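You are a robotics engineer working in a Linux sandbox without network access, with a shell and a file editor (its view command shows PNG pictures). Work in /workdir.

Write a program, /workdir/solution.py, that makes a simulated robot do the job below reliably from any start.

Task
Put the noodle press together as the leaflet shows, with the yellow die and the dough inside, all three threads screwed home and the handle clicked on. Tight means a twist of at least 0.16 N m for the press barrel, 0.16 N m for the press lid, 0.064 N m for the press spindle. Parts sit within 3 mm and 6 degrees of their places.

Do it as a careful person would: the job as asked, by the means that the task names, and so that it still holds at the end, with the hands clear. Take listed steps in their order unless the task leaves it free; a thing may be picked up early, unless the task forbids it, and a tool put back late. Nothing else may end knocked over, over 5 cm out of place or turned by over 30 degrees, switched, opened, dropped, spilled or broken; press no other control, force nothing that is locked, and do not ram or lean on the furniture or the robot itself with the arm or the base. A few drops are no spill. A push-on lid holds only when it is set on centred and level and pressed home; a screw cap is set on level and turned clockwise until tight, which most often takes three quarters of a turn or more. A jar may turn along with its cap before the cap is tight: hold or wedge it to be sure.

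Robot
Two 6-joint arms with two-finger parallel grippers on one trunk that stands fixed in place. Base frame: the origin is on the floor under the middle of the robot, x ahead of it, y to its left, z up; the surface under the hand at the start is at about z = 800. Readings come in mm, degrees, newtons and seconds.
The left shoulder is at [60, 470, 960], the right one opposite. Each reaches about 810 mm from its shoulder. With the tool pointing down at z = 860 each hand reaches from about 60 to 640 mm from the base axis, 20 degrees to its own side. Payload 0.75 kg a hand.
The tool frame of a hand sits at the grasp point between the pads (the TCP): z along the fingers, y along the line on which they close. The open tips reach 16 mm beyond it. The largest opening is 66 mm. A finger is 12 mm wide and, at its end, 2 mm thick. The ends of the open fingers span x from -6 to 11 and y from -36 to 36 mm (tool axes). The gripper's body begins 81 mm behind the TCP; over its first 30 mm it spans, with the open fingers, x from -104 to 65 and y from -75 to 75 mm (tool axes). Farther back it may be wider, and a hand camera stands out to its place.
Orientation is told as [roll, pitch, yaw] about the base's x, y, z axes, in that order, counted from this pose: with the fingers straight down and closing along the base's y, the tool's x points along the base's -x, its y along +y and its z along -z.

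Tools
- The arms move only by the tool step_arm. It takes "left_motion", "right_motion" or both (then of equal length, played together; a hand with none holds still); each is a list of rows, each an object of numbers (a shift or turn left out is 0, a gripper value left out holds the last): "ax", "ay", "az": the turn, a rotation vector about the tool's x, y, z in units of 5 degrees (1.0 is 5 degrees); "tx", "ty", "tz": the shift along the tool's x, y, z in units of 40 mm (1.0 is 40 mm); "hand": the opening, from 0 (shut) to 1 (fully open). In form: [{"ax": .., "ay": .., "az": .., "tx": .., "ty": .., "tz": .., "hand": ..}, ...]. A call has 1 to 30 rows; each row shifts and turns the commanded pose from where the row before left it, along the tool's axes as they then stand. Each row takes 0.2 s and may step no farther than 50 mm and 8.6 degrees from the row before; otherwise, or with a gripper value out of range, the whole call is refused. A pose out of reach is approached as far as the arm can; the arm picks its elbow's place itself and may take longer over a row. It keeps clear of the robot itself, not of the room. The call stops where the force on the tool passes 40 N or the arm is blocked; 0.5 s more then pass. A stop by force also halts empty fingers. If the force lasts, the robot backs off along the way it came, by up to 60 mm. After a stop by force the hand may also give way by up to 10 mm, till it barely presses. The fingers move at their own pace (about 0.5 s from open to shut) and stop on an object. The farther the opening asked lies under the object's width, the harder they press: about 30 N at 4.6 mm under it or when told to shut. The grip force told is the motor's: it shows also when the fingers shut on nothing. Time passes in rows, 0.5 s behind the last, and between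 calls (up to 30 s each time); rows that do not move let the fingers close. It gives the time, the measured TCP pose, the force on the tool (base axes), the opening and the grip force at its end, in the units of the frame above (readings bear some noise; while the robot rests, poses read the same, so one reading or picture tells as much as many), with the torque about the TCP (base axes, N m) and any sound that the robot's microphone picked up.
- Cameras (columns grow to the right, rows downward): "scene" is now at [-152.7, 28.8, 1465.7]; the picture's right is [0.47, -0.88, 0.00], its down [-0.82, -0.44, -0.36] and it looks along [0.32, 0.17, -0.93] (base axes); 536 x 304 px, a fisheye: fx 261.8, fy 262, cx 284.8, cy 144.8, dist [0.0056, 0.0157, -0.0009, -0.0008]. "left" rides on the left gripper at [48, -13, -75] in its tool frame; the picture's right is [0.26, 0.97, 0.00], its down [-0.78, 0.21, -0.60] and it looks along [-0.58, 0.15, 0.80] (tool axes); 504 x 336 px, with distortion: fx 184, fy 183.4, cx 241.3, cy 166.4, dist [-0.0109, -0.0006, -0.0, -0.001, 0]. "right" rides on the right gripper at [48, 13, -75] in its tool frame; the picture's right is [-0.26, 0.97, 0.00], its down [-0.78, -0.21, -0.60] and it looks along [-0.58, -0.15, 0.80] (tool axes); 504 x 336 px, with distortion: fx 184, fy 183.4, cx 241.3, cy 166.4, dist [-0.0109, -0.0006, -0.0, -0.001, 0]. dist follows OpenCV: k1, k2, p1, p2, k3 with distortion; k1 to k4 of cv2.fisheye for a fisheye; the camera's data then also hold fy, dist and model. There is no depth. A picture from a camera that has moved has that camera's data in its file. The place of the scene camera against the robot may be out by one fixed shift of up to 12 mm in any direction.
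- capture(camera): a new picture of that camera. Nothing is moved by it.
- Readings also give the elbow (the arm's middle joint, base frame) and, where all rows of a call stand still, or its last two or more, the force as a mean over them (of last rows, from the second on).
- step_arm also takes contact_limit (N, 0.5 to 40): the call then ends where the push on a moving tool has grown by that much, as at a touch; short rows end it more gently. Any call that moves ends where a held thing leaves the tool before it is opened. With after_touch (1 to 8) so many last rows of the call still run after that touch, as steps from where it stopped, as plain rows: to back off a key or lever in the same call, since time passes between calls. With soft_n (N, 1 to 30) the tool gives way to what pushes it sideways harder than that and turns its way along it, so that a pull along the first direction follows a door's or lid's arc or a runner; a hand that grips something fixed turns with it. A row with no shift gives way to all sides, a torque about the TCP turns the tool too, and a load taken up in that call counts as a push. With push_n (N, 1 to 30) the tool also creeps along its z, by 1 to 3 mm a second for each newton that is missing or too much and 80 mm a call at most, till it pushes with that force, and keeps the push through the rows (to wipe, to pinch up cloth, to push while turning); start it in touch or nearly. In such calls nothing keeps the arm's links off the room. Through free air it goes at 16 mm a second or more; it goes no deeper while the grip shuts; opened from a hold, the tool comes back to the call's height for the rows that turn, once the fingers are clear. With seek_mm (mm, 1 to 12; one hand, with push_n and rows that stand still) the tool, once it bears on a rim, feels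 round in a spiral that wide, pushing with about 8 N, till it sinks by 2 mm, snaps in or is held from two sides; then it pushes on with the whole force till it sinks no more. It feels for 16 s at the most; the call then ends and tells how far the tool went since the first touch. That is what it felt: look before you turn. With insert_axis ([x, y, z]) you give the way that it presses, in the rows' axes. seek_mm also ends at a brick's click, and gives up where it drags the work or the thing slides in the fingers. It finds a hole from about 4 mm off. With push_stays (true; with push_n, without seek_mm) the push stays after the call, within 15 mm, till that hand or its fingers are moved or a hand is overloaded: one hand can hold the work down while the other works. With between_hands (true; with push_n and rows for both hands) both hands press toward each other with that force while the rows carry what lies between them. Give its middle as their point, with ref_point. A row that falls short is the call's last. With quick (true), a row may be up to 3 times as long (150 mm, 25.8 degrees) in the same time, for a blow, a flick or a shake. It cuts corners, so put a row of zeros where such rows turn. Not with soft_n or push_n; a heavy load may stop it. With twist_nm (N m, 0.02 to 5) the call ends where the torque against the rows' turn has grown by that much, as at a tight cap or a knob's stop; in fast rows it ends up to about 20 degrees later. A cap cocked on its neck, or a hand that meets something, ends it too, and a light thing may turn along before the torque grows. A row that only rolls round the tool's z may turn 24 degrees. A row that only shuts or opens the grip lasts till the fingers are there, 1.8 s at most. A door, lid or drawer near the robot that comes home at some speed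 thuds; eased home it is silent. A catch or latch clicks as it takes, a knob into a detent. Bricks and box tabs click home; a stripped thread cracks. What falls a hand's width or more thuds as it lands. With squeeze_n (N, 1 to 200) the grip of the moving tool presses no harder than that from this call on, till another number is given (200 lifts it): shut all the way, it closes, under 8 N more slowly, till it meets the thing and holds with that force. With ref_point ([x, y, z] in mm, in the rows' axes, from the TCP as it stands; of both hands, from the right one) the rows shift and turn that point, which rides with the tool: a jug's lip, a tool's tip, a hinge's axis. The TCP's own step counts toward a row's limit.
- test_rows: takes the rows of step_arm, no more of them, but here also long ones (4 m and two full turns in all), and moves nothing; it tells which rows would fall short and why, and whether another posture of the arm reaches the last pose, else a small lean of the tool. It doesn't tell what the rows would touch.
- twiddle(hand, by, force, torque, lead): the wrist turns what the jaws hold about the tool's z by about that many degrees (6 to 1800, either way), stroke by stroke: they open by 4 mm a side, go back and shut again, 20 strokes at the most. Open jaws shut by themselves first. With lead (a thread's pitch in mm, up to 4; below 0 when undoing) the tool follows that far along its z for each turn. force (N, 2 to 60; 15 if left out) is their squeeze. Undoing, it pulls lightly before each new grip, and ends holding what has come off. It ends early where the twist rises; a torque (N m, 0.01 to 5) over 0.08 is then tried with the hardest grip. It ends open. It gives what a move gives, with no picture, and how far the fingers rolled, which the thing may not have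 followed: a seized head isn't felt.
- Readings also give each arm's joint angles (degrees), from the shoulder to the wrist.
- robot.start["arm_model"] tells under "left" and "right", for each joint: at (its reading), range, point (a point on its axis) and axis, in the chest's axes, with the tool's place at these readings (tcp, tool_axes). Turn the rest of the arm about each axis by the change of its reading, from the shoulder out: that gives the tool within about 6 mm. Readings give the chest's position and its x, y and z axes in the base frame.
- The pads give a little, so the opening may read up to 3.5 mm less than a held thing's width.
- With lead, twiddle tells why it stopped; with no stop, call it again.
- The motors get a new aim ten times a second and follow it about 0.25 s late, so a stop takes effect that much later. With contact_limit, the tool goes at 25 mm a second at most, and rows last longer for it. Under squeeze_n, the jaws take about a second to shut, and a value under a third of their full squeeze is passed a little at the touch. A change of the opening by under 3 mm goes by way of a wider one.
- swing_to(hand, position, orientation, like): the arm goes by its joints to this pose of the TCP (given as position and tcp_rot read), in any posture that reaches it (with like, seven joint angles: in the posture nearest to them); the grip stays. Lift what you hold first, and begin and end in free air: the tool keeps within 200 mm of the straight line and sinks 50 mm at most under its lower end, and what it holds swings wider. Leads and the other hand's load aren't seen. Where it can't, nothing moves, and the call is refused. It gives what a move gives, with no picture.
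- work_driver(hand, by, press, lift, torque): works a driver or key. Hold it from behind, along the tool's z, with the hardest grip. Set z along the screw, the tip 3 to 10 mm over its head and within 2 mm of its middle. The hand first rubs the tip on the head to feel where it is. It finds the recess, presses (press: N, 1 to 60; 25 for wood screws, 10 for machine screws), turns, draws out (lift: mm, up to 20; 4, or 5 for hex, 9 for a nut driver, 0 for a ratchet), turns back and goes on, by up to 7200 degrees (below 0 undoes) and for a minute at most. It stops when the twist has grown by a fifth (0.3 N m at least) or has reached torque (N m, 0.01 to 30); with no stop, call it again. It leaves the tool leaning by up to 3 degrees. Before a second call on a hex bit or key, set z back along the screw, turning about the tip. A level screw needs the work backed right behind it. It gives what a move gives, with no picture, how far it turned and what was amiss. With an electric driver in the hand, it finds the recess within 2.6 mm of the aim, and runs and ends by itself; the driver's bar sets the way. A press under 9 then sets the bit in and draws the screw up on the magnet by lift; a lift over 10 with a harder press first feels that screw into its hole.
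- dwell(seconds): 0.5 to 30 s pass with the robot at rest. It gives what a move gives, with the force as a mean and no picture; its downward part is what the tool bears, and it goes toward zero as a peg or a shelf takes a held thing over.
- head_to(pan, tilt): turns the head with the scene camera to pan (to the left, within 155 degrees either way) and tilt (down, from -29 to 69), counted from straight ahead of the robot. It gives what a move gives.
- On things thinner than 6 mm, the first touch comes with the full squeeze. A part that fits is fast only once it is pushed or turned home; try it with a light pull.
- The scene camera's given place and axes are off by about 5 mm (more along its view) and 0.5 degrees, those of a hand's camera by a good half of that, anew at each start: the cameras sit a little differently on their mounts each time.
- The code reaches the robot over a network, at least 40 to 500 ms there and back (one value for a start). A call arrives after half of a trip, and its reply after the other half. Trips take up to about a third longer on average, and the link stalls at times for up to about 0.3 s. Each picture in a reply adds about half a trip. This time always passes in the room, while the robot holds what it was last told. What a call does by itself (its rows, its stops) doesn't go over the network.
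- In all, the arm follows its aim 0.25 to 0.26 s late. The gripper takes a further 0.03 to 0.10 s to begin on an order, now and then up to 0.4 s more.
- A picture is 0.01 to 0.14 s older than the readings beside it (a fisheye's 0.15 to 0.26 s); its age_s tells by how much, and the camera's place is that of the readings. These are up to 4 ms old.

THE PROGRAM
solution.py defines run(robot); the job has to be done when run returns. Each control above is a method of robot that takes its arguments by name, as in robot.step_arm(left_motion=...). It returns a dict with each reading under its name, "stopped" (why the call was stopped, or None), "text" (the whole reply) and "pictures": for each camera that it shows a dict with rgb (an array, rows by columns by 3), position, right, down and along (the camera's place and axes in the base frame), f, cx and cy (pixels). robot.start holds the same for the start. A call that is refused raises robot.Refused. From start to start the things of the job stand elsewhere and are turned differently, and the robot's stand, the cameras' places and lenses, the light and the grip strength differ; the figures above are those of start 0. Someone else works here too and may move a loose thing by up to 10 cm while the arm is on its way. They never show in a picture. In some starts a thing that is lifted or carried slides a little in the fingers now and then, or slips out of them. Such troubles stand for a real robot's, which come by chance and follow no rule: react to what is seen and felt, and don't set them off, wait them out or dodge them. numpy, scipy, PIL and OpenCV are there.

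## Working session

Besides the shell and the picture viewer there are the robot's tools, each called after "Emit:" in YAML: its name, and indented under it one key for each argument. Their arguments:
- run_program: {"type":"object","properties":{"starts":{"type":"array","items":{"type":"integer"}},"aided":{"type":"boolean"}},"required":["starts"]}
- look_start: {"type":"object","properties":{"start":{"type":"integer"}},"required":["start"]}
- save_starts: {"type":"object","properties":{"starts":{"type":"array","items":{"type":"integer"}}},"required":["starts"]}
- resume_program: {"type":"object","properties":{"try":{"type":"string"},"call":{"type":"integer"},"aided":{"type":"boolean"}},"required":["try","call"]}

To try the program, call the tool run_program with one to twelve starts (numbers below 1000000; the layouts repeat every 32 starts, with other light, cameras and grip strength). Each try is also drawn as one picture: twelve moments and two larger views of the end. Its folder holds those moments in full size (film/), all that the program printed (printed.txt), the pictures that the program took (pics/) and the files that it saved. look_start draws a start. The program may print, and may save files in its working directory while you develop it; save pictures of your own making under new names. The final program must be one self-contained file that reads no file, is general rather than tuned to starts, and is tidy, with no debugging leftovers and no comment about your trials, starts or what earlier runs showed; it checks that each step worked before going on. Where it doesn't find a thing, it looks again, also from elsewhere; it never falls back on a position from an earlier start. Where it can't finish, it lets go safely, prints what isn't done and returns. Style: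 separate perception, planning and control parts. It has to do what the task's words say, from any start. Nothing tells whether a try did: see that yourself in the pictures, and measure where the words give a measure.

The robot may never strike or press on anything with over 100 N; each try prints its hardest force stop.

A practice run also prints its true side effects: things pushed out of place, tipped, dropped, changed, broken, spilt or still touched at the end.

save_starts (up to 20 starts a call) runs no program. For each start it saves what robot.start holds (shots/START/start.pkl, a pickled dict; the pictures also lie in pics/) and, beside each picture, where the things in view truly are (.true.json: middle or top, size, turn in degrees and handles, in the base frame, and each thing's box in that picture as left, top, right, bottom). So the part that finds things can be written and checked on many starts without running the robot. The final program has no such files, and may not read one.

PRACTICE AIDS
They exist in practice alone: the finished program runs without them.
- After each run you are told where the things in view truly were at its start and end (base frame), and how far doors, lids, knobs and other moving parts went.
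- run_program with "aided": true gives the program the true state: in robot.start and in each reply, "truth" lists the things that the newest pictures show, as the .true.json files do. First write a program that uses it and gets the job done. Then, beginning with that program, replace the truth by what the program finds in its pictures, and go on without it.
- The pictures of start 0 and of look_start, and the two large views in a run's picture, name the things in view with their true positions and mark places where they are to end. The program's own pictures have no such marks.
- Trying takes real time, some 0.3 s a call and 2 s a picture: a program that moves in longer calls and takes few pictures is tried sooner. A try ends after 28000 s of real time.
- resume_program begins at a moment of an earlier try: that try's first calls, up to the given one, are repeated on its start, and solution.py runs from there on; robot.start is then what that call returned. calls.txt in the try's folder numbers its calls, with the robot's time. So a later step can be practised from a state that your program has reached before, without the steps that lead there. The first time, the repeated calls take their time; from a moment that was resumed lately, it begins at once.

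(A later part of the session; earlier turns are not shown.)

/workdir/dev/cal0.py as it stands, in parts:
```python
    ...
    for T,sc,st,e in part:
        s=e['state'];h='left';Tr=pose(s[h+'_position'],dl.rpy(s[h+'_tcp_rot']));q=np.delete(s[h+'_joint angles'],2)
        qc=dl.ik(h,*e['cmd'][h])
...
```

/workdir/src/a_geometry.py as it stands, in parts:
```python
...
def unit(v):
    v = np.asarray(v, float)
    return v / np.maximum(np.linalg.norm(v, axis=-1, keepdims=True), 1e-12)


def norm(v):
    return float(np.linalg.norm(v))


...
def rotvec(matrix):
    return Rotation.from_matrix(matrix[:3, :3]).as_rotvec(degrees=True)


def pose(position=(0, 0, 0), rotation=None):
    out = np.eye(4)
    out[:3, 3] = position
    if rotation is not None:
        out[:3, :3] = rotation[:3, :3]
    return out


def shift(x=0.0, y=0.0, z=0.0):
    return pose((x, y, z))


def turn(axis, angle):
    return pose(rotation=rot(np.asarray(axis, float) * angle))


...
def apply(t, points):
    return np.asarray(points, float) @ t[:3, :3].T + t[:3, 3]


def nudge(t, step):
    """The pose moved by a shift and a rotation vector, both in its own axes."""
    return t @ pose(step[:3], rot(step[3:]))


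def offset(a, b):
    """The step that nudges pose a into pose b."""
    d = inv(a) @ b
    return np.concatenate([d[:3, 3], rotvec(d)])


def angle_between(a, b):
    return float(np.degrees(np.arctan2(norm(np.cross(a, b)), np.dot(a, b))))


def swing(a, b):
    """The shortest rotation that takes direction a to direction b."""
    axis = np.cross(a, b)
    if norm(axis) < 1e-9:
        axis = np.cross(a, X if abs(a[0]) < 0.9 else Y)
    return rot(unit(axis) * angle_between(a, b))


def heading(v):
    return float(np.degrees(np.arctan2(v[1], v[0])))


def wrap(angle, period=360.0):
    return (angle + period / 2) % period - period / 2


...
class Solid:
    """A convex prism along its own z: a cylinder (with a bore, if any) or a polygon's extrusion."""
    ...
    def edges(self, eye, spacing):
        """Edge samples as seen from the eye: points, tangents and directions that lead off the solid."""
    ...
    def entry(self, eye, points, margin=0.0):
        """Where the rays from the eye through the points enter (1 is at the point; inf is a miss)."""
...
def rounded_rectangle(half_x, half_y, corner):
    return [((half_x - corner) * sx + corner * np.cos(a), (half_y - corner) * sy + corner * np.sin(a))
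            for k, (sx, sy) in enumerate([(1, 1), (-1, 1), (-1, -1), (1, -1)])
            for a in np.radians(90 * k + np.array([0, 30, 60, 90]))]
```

```bash
cd /workdir
cd src; cat > b_models.py <<'E'


# ======================================================================================
# Models of the things and of the robot
# ======================================================================================

COUNTER = 800.0
BOARD = 810.0
SIDEWAYS = pose(rotation=np.array([Y, Z, X]).T)
LEG = [(-72, 0), (72, 0), (72, 8), (30, 62), (-30, 62), (-72, 8)]

# Each shape stands on z = 0 and has its axis along z, the way it goes into the press.
SHAPES = {
    "stand": [Solid("red", 62, 70, polygon=rounded_rectangle(85, 40, 12)),
              Solid("red", 69.6, 83.6, polygon=LEG, frame=SIDEWAYS, ribs=True),
              Solid("red", -83.6, -69.6, polygon=LEG, frame=SIDEWAYS, ribs=True),
              Solid("steel", 70, 82, 21.7, bore=16.1)],
    "die": [Solid("yellow", 0, 6, 15), Solid("yellow", 6, 16, 22)],
    "barrel": [Solid("steel", 0, 100, 26, bore=23)],
    "dough": [Solid("beige", 0, 50, 20.5)],
    "piston": [Solid("black", 0, 10, 22), Solid("black", 10, 24, 10)],
    "lid": [Solid("red", 0, 17, 30), Solid("red", 17, 31, 13, bore=6)],
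    "spindle": [Solid("steel", 0, 64, 5), Solid("steel", 64, 80, 13), Solid("steel", 80, 92, 4)],
    "handle": [Solid("black", 0, 32, 12), Solid("brown", -56.5, 56.5, 7.5, frame=shift(z=22) @ SIDEWAYS)],
}

DOWN = pose(rotation=np.diag([-1.0, 1.0, -1.0]))
MAX_OPENING = 66.0


class Arm:
    """Kinematics of one arm as its motors tell them."""

    def __init__(self, side, start):
        model = start["arm_model"][side]
        points = np.array(model["point"]) + start["chest position"]
        self.shoulder, elbow, wrist = points[1], points[3], points[5]
        self.upper, self.fore = norm(elbow - self.shoulder), norm(wrist - elbow)
        self.hand = norm(np.array(model["tcp"]) + start["chest position"] - wrist)
        self.mirror = np.sign(model["axis"][0][2])
        forward = rot(Z * self.mirror * model["at"][0])[:, 0]
        upper = elbow - self.shoulder
        self.crank = np.degrees(np.arctan2(upper @ forward, upper[2])) - model["at"][1]
        self.low, self.high = np.delete(np.array(model["range"]), 2, axis=0).T

    def links(self, q):
        """The elbow, the wrist and the tool's pose."""
        base = rot(Z * self.mirror * q[0])
        elbow = self.shoulder + base @ rot(Y * (q[1] + self.crank))[:, 2] * self.upper
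        fore = base @ rot(Y * (q[1] + q[2]))
        wrist = elbow + fore[:, 2] * self.fore
        tool = fore @ rot(Z * self.mirror * q[3]) @ rot(Y * q[4]) @ rot(Z * self.mirror * q[5])
        return elbow, wrist, pose(wrist + tool[:, 2] * self.hand, tool)

    def forward(self, q):
        return self.links(q)[2]

    def inverse(self, tool):
        """Joint angles with the elbow up and the forearm least rolled; None beyond the arm's length."""
        wrist = tool[:3, 3] - tool[:3, 2] * self.hand - self.shoulder
        span = norm(wrist)
        if not 120 < span < self.upper + self.fore - 0.5:
            return None
        base = heading(wrist)
        raised = np.degrees(np.arccos((self.upper ** 2 + span ** 2 - self.fore ** 2) / (2 * self.upper * span)))
        bent = np.degrees(np.arccos((span ** 2 - self.upper ** 2 - self.fore ** 2) / (2 * self.upper * self.fore)))
        shoulder, elbow = angle_between(wrist, Z) - raised - self.crank, bent + self.crank
        rest = (rot(Z * base) @ rot(Y * (shoulder + elbow))).T @ tool[:3, :3]
        roll, pitch, spin = heading(rest[:, 2]), angle_between(rest[:, 2], Z), heading([-rest[2, 0], rest[2, 1]])
        if abs(roll) > 90 and pitch < 60:
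            roll, pitch, spin = wrap(roll + 180), -pitch, wrap(spin + 180)
        return np.array([self.mirror * base, shoulder, elbow, self.mirror * roll, pitch, self.mirror * spin])

    def room(self, q):
        """How far the joints are from their ends and the elbow from being stretched."""
        return min((q - self.low).min(), (self.high - q).min(), q[2] - self.crank - 12)

    def loads(self, q):
        """Rough torques of the arm's weight on the shoulder and the elbow (N m)."""
        elbow, wrist, tool = self.links(q)
        ahead = rot(Z * self.mirror * q[0])[:, 0]
        masses = np.array([0.8, 0.8, 0.9]) * 9.81e-3
        levers = np.array([(self.shoulder + elbow) / 2, (elbow + wrist) / 2, wrist + 80 * tool[:3, 2]]) @ ahead
        return np.array([masses @ (levers - self.shoulder @ ahead), masses[1:] @ (levers[1:] - elbow @ ahead)])
E
cat > c_vision.py <<'E'


# ======================================================================================
# Perception: pictures and fitting models to them
# ======================================================================================

def ramp(values, low, high):
    return np.clip((values - low) / (high - low), 0, 1)


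def blur(image, sigma):
    return cv2.GaussianBlur(image, (0, 0), sigma)


def sample(image, uv):
    """Bilinear values of an image at an array of pixel positions."""
    grid = np.ascontiguousarray(uv, np.float32).reshape(uv.shape[0], -1, 2)
    values = cv2.remap(image, grid, None, cv2.INTER_LINEAR, borderMode=cv2.BORDER_REPLICATE)
    return values.reshape(uv.shape[:-1] + image.shape[2:])


def told_pose(picture):
    """The camera's pose as the robot tells it."""
    u, _, v = np.linalg.svd(np.array([picture["right"], picture["down"], picture["along"]]).T)
    return pose(picture["position"], u @ v)


class View:
    """A picture, the best estimate of its camera's pose, and the things that stand in front of the scene."""

    def __init__(self, picture, camera, screens=()):
        self.rgb = picture["rgb"]
        self.size = np.array(self.rgb.shape[1::-1])
        self.focal = np.array([picture["f"], picture.get("fy", picture["f"])])
        self.centre = np.array([picture["cx"], picture["cy"]])
        self.dist = np.array(picture["dist"], float)
        self.fisheye = picture["model"] == "fisheye"
        self.camera = camera
        self.screens = list(screens)

    @property
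    def eye(self):
        return self.camera[:3, 3]

    def project(self, points):
        """Pixel positions of points in the base frame."""
        own = (np.asarray(points, float) - self.eye) @ self.camera[:3, :3]
        k = self.dist
        if self.fisheye:
            across = np.maximum(np.hypot(own[..., 0], own[..., 1]), 1e-9)
            angle = np.arctan2(across, own[..., 2])
            bent = angle * np.polyval([k[3], k[2], k[1], k[0], 1], angle ** 2)
            return own[..., :2] * (bent / across)[..., None] * self.focal + self.centre
        x, y = np.moveaxis(np.clip(own[..., :2] / np.maximum(own[..., 2:], 1.0), -3, 3), -1, 0)
        square = x * x + y * y
        gain = 1 + square * (k[0] + square * (k[1] + square * k[4]))
        return np.stack([x * gain + 2 * k[2] * x * y + k[3] * (square + 2 * x * x),
                         y * gain + k[2] * (square + 2 * y * y) + 2 * k[3] * x * y], -1) * self.focal + self.centre

    def rays(self, uv):
        """Directions in the base frame along which the pixels look."""
        flat = (np.asarray(uv, float) - self.centre) / self.focal
        radius = np.maximum(np.linalg.norm(flat, axis=-1, keepdims=True), 1e-9)
        straight = radius
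        for _ in range(4):
            straight = radius / (1 + self.dist[0] * straight ** 2 + self.dist[1] * straight ** 4)
        angle = straight if self.fisheye else np.arctan(straight)
        return np.concatenate([flat / radius * np.sin(angle), np.cos(angle)], -1) @ self.camera[:3, :3].T

    def on_level(self, uv, height):
        rays = self.rays(uv)
        return self.eye + rays * (height - self.eye[2]) / np.minimum(rays[..., 2:], -1e-3)

    def shows(self, points, screens=()):
        """Which of the points are in the picture and not hidden."""
        uv = self.project(points)
        seen = ((points - self.eye) @ self.camera[:3, 2] > 15) & ((uv > 3) & (uv < self.size - 4)).all(1)
        for solid in self.screens + list(screens):
            seen &= solid.entry(self.eye, points, 0.8) > 1
        return seen

    @cached_property
    def lab(self):
        return blur(cv2.cvtColor(self.rgb.astype(np.float32) / 255, cv2.COLOR_RGB2Lab), 0.7)


@dataclass
class Outline:
    """Visible edge samples of a shape in a view."""
    points: np.ndarray      # in the shape's own frame
    uv: np.ndarray
    normals: np.ndarray     # in the picture, leading off the solid
    inside: np.ndarray      # index of the solid seen on the inner side
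    outside: np.ndarray     # and on the outer side; -1 is the background
    share: float            # how much of the outline is in sight

    def __len__(self):
        return len(self.uv)


def outline(view, solids, where, screens=(), pixels=3.0):
    eye = apply(inv(where), view.eye)
    spacing = pixels * max(norm(eye - solids[0].frame[:3, 3] - Z * solids[0].z1), 70) / view.focal[0]
    points, tangents, outward = (np.vstack(c) for c in zip(*(solid.edges(eye, spacing) for solid in solids)))
    facing = np.min([solid.entry(eye, points, -0.15) for solid in solids], 0) > 0.999
    seen = facing & view.shows(apply(where, points), screens)
    points, tangents, outward = points[seen], tangents[seen], outward[seen]
    across = unit(np.cross(tangents, points - eye))
    across *= np.where((across * outward).sum(1) < 0, -1, 1)[:, None]
    across *= 0.7 * np.linalg.norm(points - eye, axis=1)[:, None] / view.focal[0]
    uv = view.project(apply(where, points))
    normals = unit((view.project(apply(where, points + 0.1 * tangents)) - uv)[:, ::-1] * [1, -1])
    normals *= np.where(((view.project(apply(where, points + across)) - uv) * normals).sum(1) < 0, -1, 1)[:, None]
    entries = np.array([solid.entry(eye, np.vstack([points - across, points + across])) for solid in solids])
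    hit = np.where(np.isfinite(entries.min(0)), entries.argmin(0), -1)
    return Outline(points, uv, normals, hit[:len(points)], hit[len(points):], seen.sum() / max(facing.sum(), 1))


def find_edges(view, line, sigma):
    """For each sample, the distance along its normal to the likeliest edge, and the faith in that edge."""
    steps = np.arange(-1, 1.001, 1 / np.ceil(max(7, 5 * sigma + 2))) * np.ceil(max(7, 5 * sigma + 2)) / 2
    profiles = sample(view.lab, line.uv[:, None] + line.normals[:, None] * steps[:, None])
    slope = np.linalg.norm(profiles[:, 2:] - profiles[:, :-2], axis=2)
    before, here, after = slope[:, :-2], slope[:, 1:-1], slope[:, 2:]
    peak = (here >= before) & (here > after)
    place = steps[2:-2] + peak * 0.25 * (before - after) / np.minimum(before - 2 * here + after, -1e-6)
    weight = peak * here ** 2.5 / (here ** 2 + 2.5 ** 2) * np.exp(-0.5 * (place / sigma) ** 2)
    total = weight.sum(1)
    return (weight * place).sum(1) / (total + 1e-9), total / (total + 0.5)


@dataclass
class Fit:
    pose: np.ndarray
    score: float = 0.0
    share: float = 0.0
    information: np.ndarray = field(default_factory=lambda: np.zeros((6, 6)))


def refine(views, solids, guess, spread=(30, 30, 30, 8, 8, 8), sigmas=(4, 3, 2, 1.5, 1, 1, 0.8), screens=()):
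    """Moves a shape till its edges lie on those in the views; spread tells how far the guess may be off."""
    prior = np.diag(1 / np.square(np.array(spread, float)))
    fit = Fit(guess)
    for sigma in sigmas:
        lines = [(view, outline(view, solids, fit.pose, screens)) for view in views]
        lines = [(view, line) for view, line in lines if len(line) >= 8]
        if not lines:
            return Fit(guess)
        for _ in range(2):
            information, pull, faiths = np.zeros((6, 6)), np.zeros(6), []
            for view, line in lines:
                line.uv = view.project(apply(fit.pose, line.points))
                error, faith = find_edges(view, line, sigma)
                moves = [np.tile(axis, (len(line), 1)) for axis in (X, Y, Z)]
                moves += [np.cross(np.radians(axis), line.points) for axis in (X, Y, Z)]
                moved = view.project(apply(fit.pose, line.points + 0.01 * np.array(moves)))
                jacobian = ((moved - line.uv) * line.normals).sum(2).T / 0.01
                weight = faith * np.where(line.inside == line.outside, 0.4, 1) / (1.5 * sigma) ** 2
                information += jacobian.T @ (jacobian * weight[:, None])
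                pull += jacobian.T @ (weight * error)
                faiths.append(faith[line.inside != line.outside])
            step = np.linalg.solve(information + prior, pull + prior @ offset(fit.pose, guess))
            faiths = np.concatenate(faiths)
            fit = Fit(nudge(fit.pose, step), faiths.sum() / (len(faiths) + 3), max(line.share for _, line in lines),
                      information)
    return fit


def search_stand(view, solids, guess, reach):
    """Slides the stand's outline over the picture's red patches, up to reach pixels from the guess."""
    red = blur(ramp(view.lab[..., 1], 12, 22), 1.5)
    steps = np.arange(-reach, reach + 1, 2)
    slides = np.stack(np.meshgrid(steps, steps), -1).reshape(-1, 2)
    middle = apply(guess, 70 * Z)
    colours = np.array([solid.colour == "red" for solid in solids] + [False], float)
    best = (-1.0, guess)
    for twist in (0, -4, 4):
        for nearer in (0, -0.06, 0.06):
            trial = pose((view.eye - middle) * nearer) @ guess @ turn(Z, twist)
            line = outline(view, solids, trial, pixels=6)
            sign = colours[line.inside] - colours[line.outside]
            if np.count_nonzero(sign) < 10:
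                continue
            uv, normals = line.uv[sign != 0, None] + slides, line.normals[sign != 0, None]
            votes = ((sample(red, uv - 2 * normals) - sample(red, uv + 2 * normals)) * sign[sign != 0, None]).mean(0)
            if votes.max() > best[0]:
                towards = view.rays(view.project(middle) + slides[votes.argmax()])
                about_eye = pose(view.eye, swing(middle - view.eye, towards)) @ pose(-view.eye)
                best = (votes.max(), about_eye @ trial)
    return best[1]


class Calibration:
    """Learns where the hands and their cameras truly are, and where the stand is, from views of the stand.

    It is an iterated Kalman filter. Per arm it holds six joint offsets, the give of the shoulder and
    the elbow, and the camera's seat on its mount; for the stand it holds x, y and the turn.
    """
    ARM_MEAN = [0] * 6 + [0.1, 0.33] + [0] * 6
    ARM_SPREAD = [1.5, 1.5, 1.5, 3, 3, 3, 0.08, 0.2, 2.5, 2.5, 3, 0.35, 0.35, 0.35]
    SLOTS = {"left": slice(0, 14), "right": slice(14, 28)}
    NOISE = np.diag(np.square([0.4, 0.4, 0.4, 0.25, 0.25, 0.2]))
    SOCKET = shift(z=80)

    def __init__(self, arms, mounts):
        self.arms, self.mounts = arms, mounts
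        self.state = np.array(self.ARM_MEAN * 2 + [0] * 3, float)
        self.covariance = np.diag(np.square(self.ARM_SPREAD * 2 + [1] * 3))

    def errors(self, side, q, state=None):
        own = (self.state if state is None else state)[self.SLOTS[side]]
        return own[:6] + np.concatenate([[0], own[6:8] * self.arms[side].loads(q), [0, 0, 0]])

    def tool(self, side, q, state=None):
        return self.arms[side].forward(q + self.errors(side, q, state))

    def mount(self, side, state=None):
        return nudge(self.mounts[side], (self.state if state is None else state)[self.SLOTS[side]][8:])

    def camera(self, side, q, state=None):
        return self.tool(side, q, state) @ self.mount(side, state)

    def joints(self, side, tool):
        """The readings at which the tool is truly at that pose, or None."""
        true = self.arms[side].inverse(tool)
        return None if true is None else true - self.errors(side, true - self.errors(side, true))

    def stand(self, state=None):
        x, y, yaw = (self.state if state is None else state)[28:]
        return pose((x, y, COUNTER), rot(Z * yaw))

    def set_stand(self, where, spread, turned):
        self.state[28:] = [where[0, 3], where[1, 3], heading(where[:3, 0])]
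        self.covariance[28:, :] = self.covariance[:, 28:] = 0
        self.loosen_stand(spread, turned)

    def loosen_stand(self, spread, turned):
        self.covariance[28:, 28:] += np.diag(np.square([spread, spread, turned]))

    def observe(self, side, q, seen, information):
        """Takes in the stand's pose as seen from a hand's camera; False if it does not agree with the rest."""
        def miss(state):
            return offset(seen @ self.SOCKET, inv(self.camera(side, q, state)) @ self.stand(state) @ self.SOCKET)

        lever = np.eye(6)
        lever[0, 4], lever[1, 3] = np.radians(self.SOCKET[2, 3]), -np.radians(self.SOCKET[2, 3])
        noise = self.NOISE + lever @ np.linalg.inv(information + 1e-4 * np.eye(6)) @ lever.T
        state = self.state
        for _ in range(3):
            residual = miss(state)
            jacobian = np.array([miss(state + 0.01 * step) - residual for step in np.eye(len(state))]).T / 0.01
            innovation = -residual + jacobian @ (state - self.state)
            expected = np.linalg.inv(jacobian @ self.covariance @ jacobian.T + noise)
            gain = self.covariance @ jacobian.T @ expected
            state = self.state + gain @ innovation
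        if innovation @ expected @ innovation > 40:
            return False
        self.state, self.covariance = state, self.covariance - gain @ jacobian @ self.covariance
        return True
E
cat > f_control.py <<'E'


# ======================================================================================
# Control
# ======================================================================================

def told_tool(reply, side):
    turned = Rotation.from_euler("xyz", reply[side + "_tcp_rot"], degrees=True).as_matrix()
    return pose(reply[side + "_position"], turned @ DOWN[:3, :3])


def row(step):
    return dict(zip(("tx", "ty", "tz", "ax", "ay", "az"), map(float, np.r_[step[:3] / 40, step[3:] / 5])))


STILL = {"tz": 0.0}


class Hand:
    """Moves one arm to true poses, allowing for the calibration and for the friction of the joints."""
    FRICTION = np.array([0.2, 0.6, 0.55, 0.25, 0.4, 0.12])
    SAG = np.array([0, -0.5, 0.2, 0, 0, 0])

    def __init__(self, robot, side, arm, calibration):
        self.robot, self.side, self.arm, self.calibration = robot, side, arm, calibration
        self.band = self.FRICTION.copy()
        self.wound = np.zeros(6)        # where each joint is in its dead band, from -1 to 1
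        self.read(robot.start)

    def read(self, reply):
        self.reply = reply
        self.q = self.sharpened(np.delete(reply[self.side + "_joint angles"], 2), told_tool(reply, self.side))
        self.opening = reply[self.side + "_opening"]
        self.force = np.array(reply[self.side + "_ft_force"])
        self.torque = np.array(reply[self.side + "_ft_torque"])
        return reply

    def sharpened(self, q, tool):
        """Joint angles near q that agree with the tool's pose, which is told more finely."""
        scale = np.array([1, 1, 1, 2, 2, 2])
        here = self.arm.forward(q)
        jacobian = np.array([offset(here, self.arm.forward(q + 0.01 * e)) * scale for e in np.eye(6)]).T / 0.01
        return q + np.linalg.solve(jacobian.T @ jacobian + 0.3 * np.eye(6), jacobian.T @ (offset(here, tool) * scale))

    @property
    def tool(self):
        return self.calibration.tool(self.side, self.q)

    def call(self, rows, **options):
        return self.read(self.robot.step_arm(**{self.side + "_motion": rows}, **options))

    def follow(self, path, rest=0, opening=None, **options):
        """Runs through a list of joint readings; False if the arm was stopped on the way."""
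        begin, wound = self.q, self.wound
        previous, rows = begin, []
        aim = self.arm.forward(begin + self.SAG + self.band * wound)
        for q in path:
            change = q - previous
            wound = np.where(np.abs(change) > 0.03, np.sign(change), wound)
            goal = self.arm.forward(q + self.SAG + self.band * wound)
            step = offset(aim, goal)
            count = int(np.ceil(max(norm(step[:3]) / 49, norm(step[3:]) / 8.4, 1e-9)))
            for k in range(count):
                part = offset(aim, goal) / (count - k)
                rows.append(row(part))
                aim = nudge(aim, part)
            previous = q
        rows += [STILL] * rest
        if opening is not None:
            rows[0] = dict(rows[0], hand=float(opening / MAX_OPENING))
        for first in range(0, len(rows), 30):
            reply = self.call(rows[first:first + 30], **options)
            if reply["stopped"] or any("out of reach" in key for key in reply):
                self.wound = np.zeros(6)
                return False
        self.note_lag(begin, path[-1], wound)
        return True

    def note_lag(self, begin, goal, wound):
        """Joints that moved are at the edge of their dead band; the others are somewhere inside it."""
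        moved = self.q - begin
        inside = np.clip(wound + (goal - self.q) / self.band, -1, 1)
        self.wound = np.where((np.abs(moved) > 0.05) & (moved * wound > 0), wound, inside)

    def line(self, goal, pace=30.0, turn_pace=6.0):
        """Joint readings along the straight way to a true pose, or None if it leaves the arm's reach."""
        start = self.tool
        step = offset(start, goal)
        count = int(np.ceil(max(norm(step[:3]) / pace, norm(step[3:]) / turn_pace, 1e-9)))
        path = [self.calibration.joints(self.side, nudge(start, step * (k + 1) / count)) for k in range(count)]
        return None if any(q is None for q in path) else path

    def settle(self, goal, within=0.6, tries=4):
        """Takes out what is left between the tool and its goal."""
        for _ in range(tries):
            left = offset(self.tool, goal)
            if norm(left[:3]) < within and norm(left[3:]) < within * 0.6:
                return True
            q = self.calibration.joints(self.side, goal)
            if q is None or not self.follow([q], rest=1):
                return False
        return norm(offset(self.tool, goal)[:3]) < 3 * within

    def slide(self, goal, within=None, pace=30.0, **options):
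        path = self.line(goal, pace)
        if path is None or not self.follow(path, **options):
            return False
        return within is None or self.settle(goal, within)

    def sweep(self, q, **options):
        """Moves by the joints to those readings."""
        travel = norm(self.arm.forward(q)[:3, 3] - self.arm.forward(self.q)[:3, 3])
        count = int(np.ceil(max(np.abs(q - self.q).max() / 7.5, travel / 40, 1)))
        return self.follow([self.q + (q - self.q) * (k + 1) / count for k in range(count)], **options)

    def open_to(self, width, **options):
        return self.call([{"hand": float(np.clip(width / MAX_OPENING, 0, 1))}], **options)

    def look(self):
        picture = self.robot.capture(camera=self.side)["pictures"][self.side]
        self.q = self.sharpened(self.q, told_pose(picture) @ inv(self.calibration.mounts[self.side]))
        return View(picture, self.calibration.camera(self.side, self.q))
E
cd ../dev; cat > lib.py <<'E'
"""loads the sources as one namespace + dev tools"""
import glob,pickle,sys,time,os
for _f in sorted(glob.glob('/workdir/src/*.py')): exec(compile(open(_f).read(),_f,'exec'))
np.set_printoptions(precision=2,suppress=True,linewidth=170)
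NAMES={'noodle press stand':'stand','yellow noodle die':'die','dough log':'dough','press piston':'piston','press barrel':'barrel','press lid':'lid','press spindle':'spindle','press handle':'handle'}
def draw(view,line,im=None,sc=2,col=(0,255,0)):
    if im is None: im=cv2.resize(view.rgb,None,fx=sc,fy=sc,interpolation=cv2.INTER_CUBIC)
    if line is not None:
        for (u,v),k in zip(line.uv,line.outside): cv2.circle(im,(int((u+.5)*sc*16-8),int((v+.5)*sc*16-8)),9,col if k<0 else (0,200,255),-1,cv2.LINE_AA,4)
    return im
def tile(ims,cols,path='/workdir/dev/m.png'):
    h=max(i.shape[0] for i in ims);w=max(i.shape[1] for i in ims)
    W=np.zeros((h*((len(ims)+cols-1)//cols),w*cols,3),np.uint8)
    for k,im in enumerate(ims): W[(k//cols)*h:(k//cols)*h+im.shape[0],(k%cols)*w:(k%cols)*w+im.shape[1]]=im
    cv2.imwrite(path,W[...,::-1])
class Spy:
    """logs every call to log.txt and keeps the truth"""
    def __init__(s,robot):
        s._r=robot; s.start=robot.start; s.Refused=robot.Refused; s.f=open('log.txt','w',buffering=1); s.n=0; s.truth={}; s._note(robot.start); s.shots=[]; s.t=0
    def _note(s,rep):
        for t in rep.get('truth') or []: s.truth[NAMES.get(t['name'],t['name'])]=t
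    def p(s,*a): print(*a,file=s.f)
    def __getattr__(s,name):
        fn=getattr(s._r,name)
        def call(**kw):
            rep=fn(**kw); s._note(rep)
            if name!='test_rows': s.n+=1
            side=kw.get('hand') or ('left' if 'left_motion' in kw else 'right' if 'right_motion' in kw else 'left' if name=='dwell' else None)
            opts={k:(len(v) if k.endswith('motion') else np.round(v,2).tolist() if isinstance(v,(list,float)) else v) for k,v in kw.items()}
            if side and name!='test_rows':
                ex={k:v for k,v in rep.items() if not k.startswith(('left_','right_','chest','head','left j','right j')) and k not in('text','t','stopped','pictures','truth')}
                s.p(f'  #{s.n}',rep['t'],name[:4],opts,rep[side+'_position'],rep[side+'_tcp_rot'],'F',rep[side+'_ft_force'],'T',rep[side+'_ft_torque'],'o',rep[side+'_opening'],rep[side+'_finger_force'],rep['stopped'] or '',ex or '')
            elif name=='capture': s.p(f'  #{s.n} capture',kw['camera'],len(s.shots)); s.shots.append(dict(n=s.n,cam=kw['camera'],pic=rep['pictures'][kw['camera']],truth=rep.get('truth')))
            else: s.p(f'  #{s.n}',name,opts)
            return rep
        return call
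    def save(s): pickle.dump(s.shots,open('shots.pkl','wb'))
    def true_pose(s,n):
        t=s.truth[n]; return pose(np.array(t['centre'])-Z*t['size'][2]/2,rot(Z*t['yaw']))
def tilted(hd,tl,sp=0): return turn(Z,hd)@turn(Y,-tl)@DOWN@turn(Z,sp)
def setup(robot):
    arms={h:Arm(h,robot.start) for h in('left','right')}
    mounts={h:inv(told_tool(robot.start,h))@told_pose(robot.start['pictures'][h]) for h in arms}
    cal=Calibration(arms,mounts)
    return cal,{h:Hand(robot,h,arms[h],cal) for h in arms}
E
cat > t1.py <<'E'
from lib import *
M={'left':[],'right':[]}
for s in range(32):
    d=pickle.load(open(f'../shots/{s}/start.pkl','rb'))
    for h in M:
        a=Arm(h,d); q=np.delete(d['arm_model'][h]['at'],2); m=inv(a.forward(q))@told_pose(d['pictures'][h]); M[h].append(np.r_[m[:3,3],rotvec(m)])
        if s<2: print(a.crank,a.upper,a.fore,a.hand,a.inverse(a.forward(q))-q,offset(a.forward(q),told_tool(d,h)))
for h in M: print(np.median(M[h],0),np.std(M[h],0))
for run in('006_start9','006_start3'):
    L=pickle.load(open(f'../runs/{run}/log.pkl','rb'))
    m=[inv(told_tool(e['state'],'left'))@told_pose(e['pic']) for e in L]; print(np.median([np.r_[x[:3,3],rotvec(x)] for x in m],0))
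print(m[3])
E
python3 t1.py
```

```text
11.223780104971416 305.8061640974557 300.00124999739586 199.71334457166355 [ 0.  0. -0.  0.  0.  0.] [-0.1  -0.09  0.24 -0.02 -0.07 -0.02]
11.23152076405461 305.8484101642511 299.9911498694587 199.71732523744657 [ 0.  0.  0.  0. -0.  0.] [ 0.08 -0.03  0.19  0.01 -0.05  0.04]
11.216447946345523 305.8930695520904 300.03189830416363 199.7164239615761 [ 0.  0. -0. -0.  0. -0.] [-0.11 -0.11 -0.06 -0.04 -0.01 -0.04]
11.227161371435333 305.84963625938815 300.01363302356776 199.83448150907287 [ 0. -0.  0.  0. -0.  0.] [-0.02 -0.15 -0.13 -0.04 -0.02  0.05]
[ 47.96 -12.78 -74.76 -31.18 -24.01  72.4 ] [0.54 0.46 0.59 0.05 0.05 0.05]
[ 48.17  12.68 -74.63 -25.7  -33.42 100.85] [0.42 0.31 0.32 0.06 0.05 0.05]
[ 48.31 -12.29 -74.76 -31.16 -23.97  72.38]
[ 47.7  -12.74 -74.84 -31.16 -24.04  72.47]
[[  0.26  -0.78  -0.58  49.12]
 [  0.97   0.2    0.15 -12.37]
 [ -0.    -0.6    0.8  -74.98]
 [  0.     0.     0.     1.  ]]
```

```bash
cd /workdir; python3 - <<'E'
s=open('dev/lib.py').read()
s=s.replace("""    mounts={h:inv(told_tool(robot.start,h))@told_pose(robot.start['pictures'][h]) for h in arms}
""","""    rep=robot.dwell(seconds=1)
    mounts={h:inv(told_tool(rep,h))@told_pose(robot.capture(camera=h)['pictures'][h]) for h in arms}
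    robot.p({h:np.r_[m[:3,3],rotvec(m)] for h,m in mounts.items()})
""")
s+='''
def goto(robot,H,T,within=None):
    q=H.calibration.joints(H.side,T)
    if q is None or H.arm.room(q)<1: robot.p('NO IK',H.side,T[:3,3],q); return False
    H.sweep(q,rest=1); robot.p('err',offset(T,H.tool),'dq',H.q-q)
    if within: H.settle(T,within); robot.p('settled',offset(T,H.tool))
    return True
def aim_at(c,R,far,lat=-15):
    return pose(np.array(c)-R[:3,:3]@[lat,0,far],R)
def see_stand(robot,H,solids=None,reach=36):
    cal=H.calibration; v=H.look(); S=solids or SHAPES['stand']; g=cal.stand()
    f=refine([v],S,search_stand(v,S,g,reach) if reach else g)
    ok=cal.observe(H.side,H.q,inv(v.camera)@f.pose,f.information)
    robot.p('stand',round(f.score,2),round(f.share,2),ok,'pre',offset(g@shift(z=80),f.pose@shift(z=80)),'post',offset(inv(cal.camera(H.side,H.q))@cal.stand()@shift(z=80),inv(v.camera)@f.pose@shift(z=80)))
    v.camera=cal.camera(H.side,H.q); robot.shots[-1].update(camera=v.camera,q=H.q,opening=H.opening,tool=H.tool)
    return v,f
def snap(robot,H,tag=''):
    v=H.look(); robot.shots[-1].update(camera=v.camera,q=H.q,opening=H.opening,tool=H.tool,tag=tag); return v
def calibrate(robot,cal,hands,sides=('left','right')):
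    c=apply(cal.stand(),[0,0,75])
    for h in sides:
        H=hands[h]; hd=heading(c-H.arm.shoulder)
        views=[(10,140,0,0),(0,110,70,0),(0,110,170,0),(0,100,-80,0),(35,130,0,35),(35,130,0,-30),(0,130,0,0)] if h=='left' else [(45,190,0,0),(45,150,0,25),(45,150,0,-25),(50,150,70,0),(50,150,160,0),(50,150,-70,0)]
        for tl,far,sp,dh in views:
            if goto(robot,H,aim_at(c,tilted(hd+dh,tl,sp),far)): see_stand(robot,H)
        robot.p(cal.state,'\\n',np.sqrt(np.diag(cal.covariance)))
        if h!=sides[-1]: goto(robot,H,pose([300,430,1080],DOWN))
'''
open('dev/lib.py','w').write(s)
E
cat > solution.py <<'E'
import sys; sys.path.insert(0,'/workdir/dev')
from lib import *
def run(robot):
    robot=Spy(robot)
    try: main(robot)
    finally: robot.save()
def main(robot):
    cal,hands=setup(robot); L,R=hands['left'],hands['right']
    goto(robot,R,pose([300,-430,1080],DOWN)); goto(robot,L,pose([300,430,1080],DOWN))
    robot.head_to(pan=5,tilt=48); robot.capture(camera='scene')
    cal.set_stand(robot.true_pose('stand'),1,1)
    calibrate(robot,cal,hands)
    # fingers
    goto(robot,R,pose([330,-130,1100],tilted(70,80,0)))
    for sp in (0,90):
        goto(robot,R,pose([330,-130,1100],tilted(90,90,sp)))
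        goto(robot,L,pose([300,40,1130],tilted(-70,75,0))); snap(robot,L,'gripper')
    robot.head_to(pan=-15,tilt=35); robot.capture(camera='scene')
    goto(robot,R,pose([400,-400,1150],tilted(0,70,0)))
    for w in (66,44,22,0):
        R.open_to(w); robot.dwell(seconds=.5); snap(robot,R,'fingers')
    goto(robot,L,pose([300,400,1100],DOWN))
    goto(robot,L,pose([400,450,1250],tilted(0,75,0)))
    for w in (66,44,22,0):
        L.open_to(w); robot.dwell(seconds=.5); snap(robot,L,'fingers')
    L.open_to(66)
    goto(robot,L,pose([300,400,1100],DOWN))
    for n,far in (('die',40),('piston',40),('spindle',50),('dough',50)):
        c=np.array(robot.truth[n]['centre']); hd=heading(c-L.arm.shoulder)
        for tl,dh in((0,0),(25,20),(50,20)):
            T=aim_at(c+(15*Z if n=='spindle' else 0),tilted(hd+dh,tl),far+(25 if n=='spindle' and tl==0 else 0),-10)
            if tl==0: goto(robot,L,shift(z=1000-T[2,3])@T)
            if n=='spindle' and tl==50: T=aim_at(c+30*Z,tilted(hd+dh,42),60,10)
            if n=='die' and tl==50: T=aim_at(c,tilted(hd-10,45),50,-10)
            if goto(robot,L,T,0.6): snap(robot,L,n)
        goto(robot,L,shift(z=1000-T[2,3])@T)
E
```

```text
(no output)
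```

Emit:
run_program:
  starts: [9]
  aided: true

```text
start 9: the program ran to its end; ended at 209 s after 140 calls; force stops 1, the hardest at 48 N; side effects: none; picture: runs/007_start9/film.png
truly, at the start (base frame, mm): noodle press stand middle [335.0, 120.0, 841.0], turned -90.0 degrees; yellow noodle die middle [216.0, 126.0, 808.0], turned 136.0 degrees; dough log middle [210.0, 257.0, 825.0], turned -31.0 degrees; press piston middle [374.0, 436.0, 822.0], turned -164.0 degrees; press barrel middle [380.0, -312.0, 825.0], turned -172.0 degrees; press lid middle [405.0, -160.0, 825.0], turned 171.0 degrees; press spindle middle [448.0, 47.0, 846.0], turned -133.0 degrees; press handle middle [252.0, -273.0, 812.0], turned -21.0 degrees; white draining board middle [329.0, -137.0, 820.0], turned -88.0 degrees; blue noodle die middle [284.0, 280.0, 818.0], turned -86.0 degrees; white draining board middle [324.0, 358.0, 805.0], turned -86.0 degrees; large folded baking paper sheet middle [532.0, 75.0, 800.0], its own corners [[453.0, -105.0, 800.0], [453.0, -105.0, 800.0], [452.0, 255.0, 800.0], [452.0, 255.0, 800.0]], 52% lying open; green noodle die middle [274.0, 429.0, 818.0], turned -86.0 degrees
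truly, at the end (base frame, mm): noodle press stand middle [335.0, 120.0, 841.0], turned -90.0 degrees; yellow noodle die middle [217.0, 126.0, 808.0], turned 136.0 degrees; dough log middle [210.0, 257.0, 825.0], turned -31.0 degrees; press piston middle [389.0, 434.0, 822.0], turned -165.0 degrees; press barrel middle [380.0, -312.0, 825.0], turned -172.0 degrees; press lid middle [405.0, -160.0, 825.0], turned 171.0 degrees; press spindle middle [448.0, 47.0, 846.0], turned -133.0 degrees; press handle middle [252.0, -273.0, 812.0], turned -21.0 degrees; blue noodle die middle [297.0, 279.0, 818.0], turned -87.0 degrees; green noodle die middle [289.0, 429.0, 818.0], turned -87.0 degrees; white draining board middle [338.0, 356.0, 805.0], turned -87.0 degrees; full tissue pack middle [661.0, -346.0, 836.0]; noodle press leaflet middle [540.0, 485.0, 933.0], turned -90.0 degrees; white draining board middle [329.0, -137.0, 820.0], turned -88.0 degrees
truly, parts that move: kettle switch turns from 0 (shut) to 14 (open) degrees: 0 at the start, 0 to 0 on the way, 0 at the end; kitchen scale tare button slides from 0 (shut) to 2 (open) mm: -0 at the start, -0 to -0 on the way, -0 at the end; kettle lid turns from 0 (shut) to 82 (open) degrees: -0 at the start, -0 to -0 on the way, -0 at the end; right wide cupboard door turns from 0 (shut) to 108 (open) degrees: 0 at the start, 0 to 0 on the way, 0 at the end
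```

```bash
cd /workdir/runs; cd $(ls -d * | tail -1); pwd; grep -v '^  #' log.txt | cut -c1-190 | sed 's/  */ /g'; grep -c '#' log.txt; grep 'reach' log.txt | cut -c1-20,170-400
```

```text
/workdir/runs/007_start9
{'left': array([ 47.96, -12.7 , -74.94, -31.16, -23.96, 72.38]), 'right': array([ 47.95, 12.34, -74.62, -25.67, -33.4 , 100.76])}
err [ 1.71 0.46 0.98 -0.56 0. 0.1 ] dq [-0.28 -0.37 0.49 0.56 -0.2 -0.15]
err [ 1.79 -1.92 0.57 0.34 0. -0.19] dq [ 0.24 -0.31 0.36 0.34 -0.1 0.45]
err [-0.83 0.8 1.4 -0.22 0.25 0.44] dq [-0.01 0.38 -0.27 -0.23 0.13 -0.37]
stand 0.8 0.83 True pre [-20.92 3.17 -15.51 1.47 5.15 -0.82] post [ 0.04 -0.04 0.02 0.09 0.09 0.02]
err [ 1.2 -0.86 -0.85 0.21 0.08 -0.52] dq [-0.11 -0.1 -0.01 -0.01 0.34 0.41]
stand 0.82 0.91 True pre [-0.74 2.08 0.48 -0.43 0.27 0.26] post [ 0.01 0.09 0.12 -0.18 0.05 0.08]
err [ 0.23 1.04 0.37 0.24 -0.05 0.41] dq [ 0.22 0.15 -0.17 -0.23 0.1 -0.16]
stand 0.79 0.93 True pre [-0.69 1.64 0.03 -0.33 1. -0.05] post [ 0.01 0.22 0. -0.17 0.33 -0.06]
err [-0.28 -0.84 0.13 0.24 0.11 0.18] dq [-0.09 0.02 -0.01 0.15 -0.24 -0.3 ]
stand 0.8 0.88 True pre [ 0.09 0.14 -0.2 0.32 0.43 0.17] post [ 0.03 0.05 -0.18 0.2 0.24 0.14]
err [-0.38 -0.49 -1.9 -0.09 0.04 -0.38] dq [ 0.19 -0.1 -0.29 0.19 0.5 0.23]
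stand 0.79 0.89 True pre [-0.93 2.75 -0.2 -0.09 -0.34 -0.07] post [-0.28 0.27 -0.12 -0.04 -0.19 -0.28]
err [-0.69 -0.28 -0.59 -0.26 -0.41 0.21] dq [ 0. -0.28 0.29 0.44 -0.38 -0.51]
stand 0.77 0.79 True pre [ 0.44 -1.03 0.02 0.94 0.07 -0.33] post [ 0.08 -0.45 0.09 0.56 -0. -0.32]
err [-0.6 -1.39 0.1 0. 0.9 0.25] dq [ 0.18 0.74 -1.05 0.01 1.21 -0.06]
stand 0.78 0.94 True pre [0.46 0.17 0.13 0.57 0.05 0.12] post [0.34 0.05 0.11 0.47 0.05 0.11]
[ -1.2 -1.67 0.1 4.7 -1.84 -1.27 0.1 0.29 0.95 2.75 1.67 0.41 0.08 0.07 0. 0. 0. 0. 0. 0. 0.1 0.33 0. 0.
 0. 0. 0. 0. 335.93 118.71 -90.04] 
 [0.14 0.35 0.56 0.07 0.14 0.52 0.03 0.15 0.59 0.56 0.57 0.13 0.23 0.29 1.5 1.5 1.5 3. 3. 3. 0.08 0.2 2.5 2.5 3. 0.35 0.35 0.35 0.92 0.87 0.4 ]
err [ 1.32 5.44 4.29 0.57 -0.16 -0.09] dq [-1.67 -0.6 1.31 0.54 -0.94 -1.55]
err [-1.01 0.45 -0.31 0.05 0.45 -0.62] dq [ 0.1 0.14 -0.6 -0.29 0.92 -0.28]
stand 0.74 0.81 True pre [ 6.61 -9.07 -15.33 -1.62 0.3 -1.42] post [ 0.02 -0.05 -0.05 0.18 0.16 -0.05]
err [ 1.88 -1.18 0.98 -0.17 -0.24 0.45] dq [-0.29 0.22 0.2 0.93 -0.03 -0.65]
stand 0.76 0.81 True pre [ 0.28 -2.49 2.02 -0.63 -0.81 0.17] post [ 0.55 0.07 0.46 -0.23 -0.48 -0.04]
err [ 0.43 0.04 3.4 0.65 -0.26 -0.19] dq [ 0.11 0.69 -0.38 -1.06 0.36 0.85]
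stand 0.74 0.9 True pre [ 0.36 1.44 -3.83 -0.52 0.34 -1.26] post [ 0. 0.3 -0.52 -0.17 0.5 -0.46]
err [ 0.85 -2.24 -0.94 -0.22 0.45 0.76] dq [-0.25 -0.27 0.7 3.37 -0.57 -2.71]
stand 0.74 0.96 True pre [ 2.19 1.53 -4.11 -0.09 0.26 -0.4 ] post [-0.42 0.54 -1.05 -0.16 0.43 -0.11]
err [ 0.25 0.1 -0.94 0.01 -0.32 -0.32] dq [ 0.05 -0.11 -0.19 -0.44 0.6 0.14]
stand 0.77 1.0 True pre [ 0.1 -1.7 -0.29 -0.25 0.48 -0.38] post [ 0.16 -0.36 0.06 -0.28 0.32 -0.27]
err [ 1.24 5.14 5.32 -0.35 0.22 -0.38] dq [ 0.14 0.85 0.16 -0.66 -0.63 0.34]
stand 0.75 0.86 True pre [-1.02 0.9 0.18 -1.4 0.13 -0.39] post [-0.65 0.59 -0.08 -1.18 0.12 -0.3 ]
[ -1.06 -1.59 0.04 4.7 -1.81 -1.5 0.09 0.29 1.12 2.79 1.7 0.42 0.05 0.05 -0.19 -0.03 -0.77 -0.46 0.63 -2.72 0.03 0.18 -0.05 0.18
 1.28 -0.05 -0.21 -0.2 335.18 117.87 -90.42] 
 [0.12 0.34 0.56 0.07 0.14 0.41 0.03 0.15 0.54 0.55 0.57 0.12 0.22 0.29 0.07 0.33 0.62 0.09 0.14 0.4 0.04 0.13 0.59 0.75 0.99 0.12 0.23 0.29 0.85 0.81 0.17]
err [-5.22 0.94 -3.48 -0.15 -1.17 -0.02] dq [-0.31 -0.72 0.31 0.78 -0.85 -0.49]
err [ 0.42 -0.73 -0.32 0.03 -0. 0.67] dq [-0.11 0.12 -0.05 -0.02 0.09 0.61]
err [ 2.16 1.42 4.12 -0.01 0.39 0.25] dq [-0.07 0.83 -0.52 -0.38 -0.03 0.02]
err [-3.33 1.07 0.49 -0.35 -0.35 0.06] dq [-0.1 0.38 -0.42 0.46 -0.01 -0.08]
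err [-0.87 0.38 0.35 -0.33 -0.03 -0.21] dq [ 0.17 0.02 -0.16 -0.15 0.49 0.42]
err [ 1.95 -0.47 -5.89 -0.35 -0.65 -0.01] dq [ 0.49 -1.48 1.18 -0.82 -0.06 0.76]
err [ 3.09 -2.53 -4.37 0.94 -0. 0.16] dq [ 0.04 -0.48 -0.43 0.91 0.65 0. ]
err [ 3.11 -0.85 0.62 -0.3 -0.16 0.37] dq [ 0.74 -0.18 0.82 -2.38 -0.47 1.99]
err [-0.69 -0.26 -1.58 0.07 0.84 -0.1 ] dq [-0.22 0.68 -0.87 0.3 0.98 -0.08]
err [-1.37 4.01 2.42 -0.85 -0.07 -0.04] dq [-0.16 0.29 0.11 -0.86 -0.48 0.04]
err [ 1.78 -1.42 -3.55 -0.23 0.38 -0.02] dq [ 0.34 -0.49 -0.11 -0.28 0.97 0.54]
settled [ 2.02 -2. -2.1 -0.12 0.38 -0.14]
err [-12.35 7.11 -6.52 -2. 14.23 14.97] dq [ -3.48 3.54 -12.44 22.17 19.82 -39.41]
settled [-12.54 6.02 -6.32 -1.66 13.16 12.92]
err [-17.55 12.27 18.51 -10.89 21.34 -7.84] dq [ 9.8 2.01 -18.46 14.06 40.39 2.57]
settled [-17.4 12.72 18.47 -10.78 20.73 -7.72]
err [ 2.56 -0.37 -3.74 0.07 -0.27 0.12] dq [-0.46 -1.07 0.73 0.69 0.36 -0.98]
err [ 1.14 -4.42 0.17 0.57 0.7 -0.11] dq [ 0.45 0.25 -0.22 0.59 0.67 0.44]
err [-0.55 0.91 0.46 -0.26 -0.19 0.01] dq [ 0. 0.04 0.06 -0.35 -0.29 0.22]
settled [ 0.51 1. 0.28 -0.38 -0.31 0.2 ]
err [-0.96 0.6 -0.83 0.21 -0.19 0.07] dq [-0.3 -0.31 0.08 0.33 -0.2 -0.69]
settled [ 0.85 -0.75 -0.92 0.34 -0.08 0.15]
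err [ 0.9 1.36 0.1 -0.53 0.3 0.33] dq [ 0.08 0.04 -0.09 1.08 0.14 -1.14]
settled [-0.01 -1.81 0.01 0.27 0.1 0.11]
err [ 1.36 2.1 -1.76 -0.42 -0.25 -0.45] dq [ 0.59 -0.54 0.42 -0.51 0.89 1.13]
NO IK left [ 441.24 54.37 1000. ] None
err [ 1.09 -2.82 5.81 -0.35 1.18 0.56] dq [ 0.41 1.14 -1.03 -0.35 1.07 -0.18]
settled [-0.22 -0.19 -5.05 0.2 -0.2 0.42]
err [ 3.42 0.89 2.31 -0.35 0.19 0.05] dq [ 0.12 0.03 0.65 -0.49 -0.27 0.53]
settled [-4.21 -2.89 -1.63 0.79 -0.72 -0.33]
err [ 1.94 -0.24 1.49 -0.37 0.24 0.22] dq [ 0.17 0.31 -0.09 -0.36 0.38 0.3 ]
settled [-0.52 -0.58 -0.91 0. 0.22 0.37]
err [ 2.17 -0.2 -0.42 -0.05 -0.01 -0.05] dq [ 0.17 -0.21 0.54 -0.4 -0.17 0.6 ]
err [ 0.81 2.75 -1.56 -0.19 -0.86 -0.09] dq [-0.48 -0.8 0.38 -0.19 -0.44 -0.35]
err [-1.29 -1.72 0.31 0.09 -0.05 -0.19] dq [ 0.32 0.24 -0.19 0.12 -0.11 0.43]
settled [ 0.25 -0.57 0.11 0.26 -0.1 -0.1 ]
err [-2.64 0.15 0.13 -0. -0.63 -0.15] dq [-0.13 0.05 -0.06 -1.18 -0.35 1.08]
settled [ 0.65 -0.16 -1.05 -0.07 0.09 -0.28]
NO IK left [173.3 282.57 849.48] None
err [-0.28 0.49 0.15 0.28 -0.07 -0.28] dq [-0.47 -0.36 0.13 0.13 -0.5 -0.23]
140
  #78 135.4 step {'lfar as the arm can': "row 4 (row 4: the arm would meet the robot's body; short by 5.0 mm and 0.0 degrees)"}
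  #79 136.2 step {'lr as the arm can': "row 1 (row 1: the arm would meet the robot's body; short by 8.0 mm and 1.0 degrees)"}
  #82 138.8 step {'l far as the arm can': "row 1 (row 1: the arm would meet the robot's body; short by 4.0 mm and 4.0 degrees)", 'stops so far': '1, the hardest at 48 N'}
  #84 140.6 step {'las far as the arm can': "row 4 (row 4: the arm would meet the robot's body; short by 3.0 mm and 4.0 degrees)", 'stops so far': '1, the hardest at 48 N'}
  #85 141.4 step {'ls far as the arm can': "row 1 (row 1: the arm would meet the robot's body; short by 9.0 mm and 6.0 degrees)", 'stops so far': '1, the hardest at 48 N'}
```

```bash
cd /workdir/dev; cat > t1.py <<'E'
from lib import *
S=pickle.load(open('../runs/007_start9/shots.pkl','rb'))
print([(k,s['cam'],s.get('tag')) for k,s in enumerate(S) if s.get('tag') or s['cam']=='scene'])
g=lambda im:(255*(im/255.)**.6).astype(np.uint8)
ims=[cv2.resize(g(s['pic']['rgb'][::-1,::-1] if s['cam']!='scene' else s['pic']['rgb']),None,fx=1.25,fy=1.25,interpolation=cv2.INTER_CUBIC) for s in S[3:] if s.get('tag') in('gripper',) or s['cam']=='scene']
ims+=[cv2.resize(g(s['pic']['rgb']),None,fx=1.25,fy=1.25,interpolation=cv2.INTER_CUBIC) for s in S if s.get('tag') in('fingers',)][-4:][::1][:4]
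tile(ims[:4]+ims[-2:],3)
E
python3 t1.py
```

```text
[(2, 'scene', None), (16, 'left', 'gripper'), (17, 'left', 'gripper'), (18, 'scene', None), (19, 'right', 'fingers'), (20, 'right', 'fingers'), (21, 'right', 'fingers'), (22, 'right', 'fingers'), (23, 'left', 'fingers'), (24, 'left', 'fingers'), (25, 'left', 'fingers'), (26, 'left', 'fingers'), (27, 'left', 'die'), (28, 'left', 'die'), (29, 'left', 'die'), (30, 'left', 'piston'), (31, 'left', 'piston'), (32, 'left', 'piston'), (33, 'left', 'spindle'), (34, 'left', 'spindle'), (35, 'left', 'spindle'), (36, 'left', 'dough'), (37, 'left', 'dough')]
```

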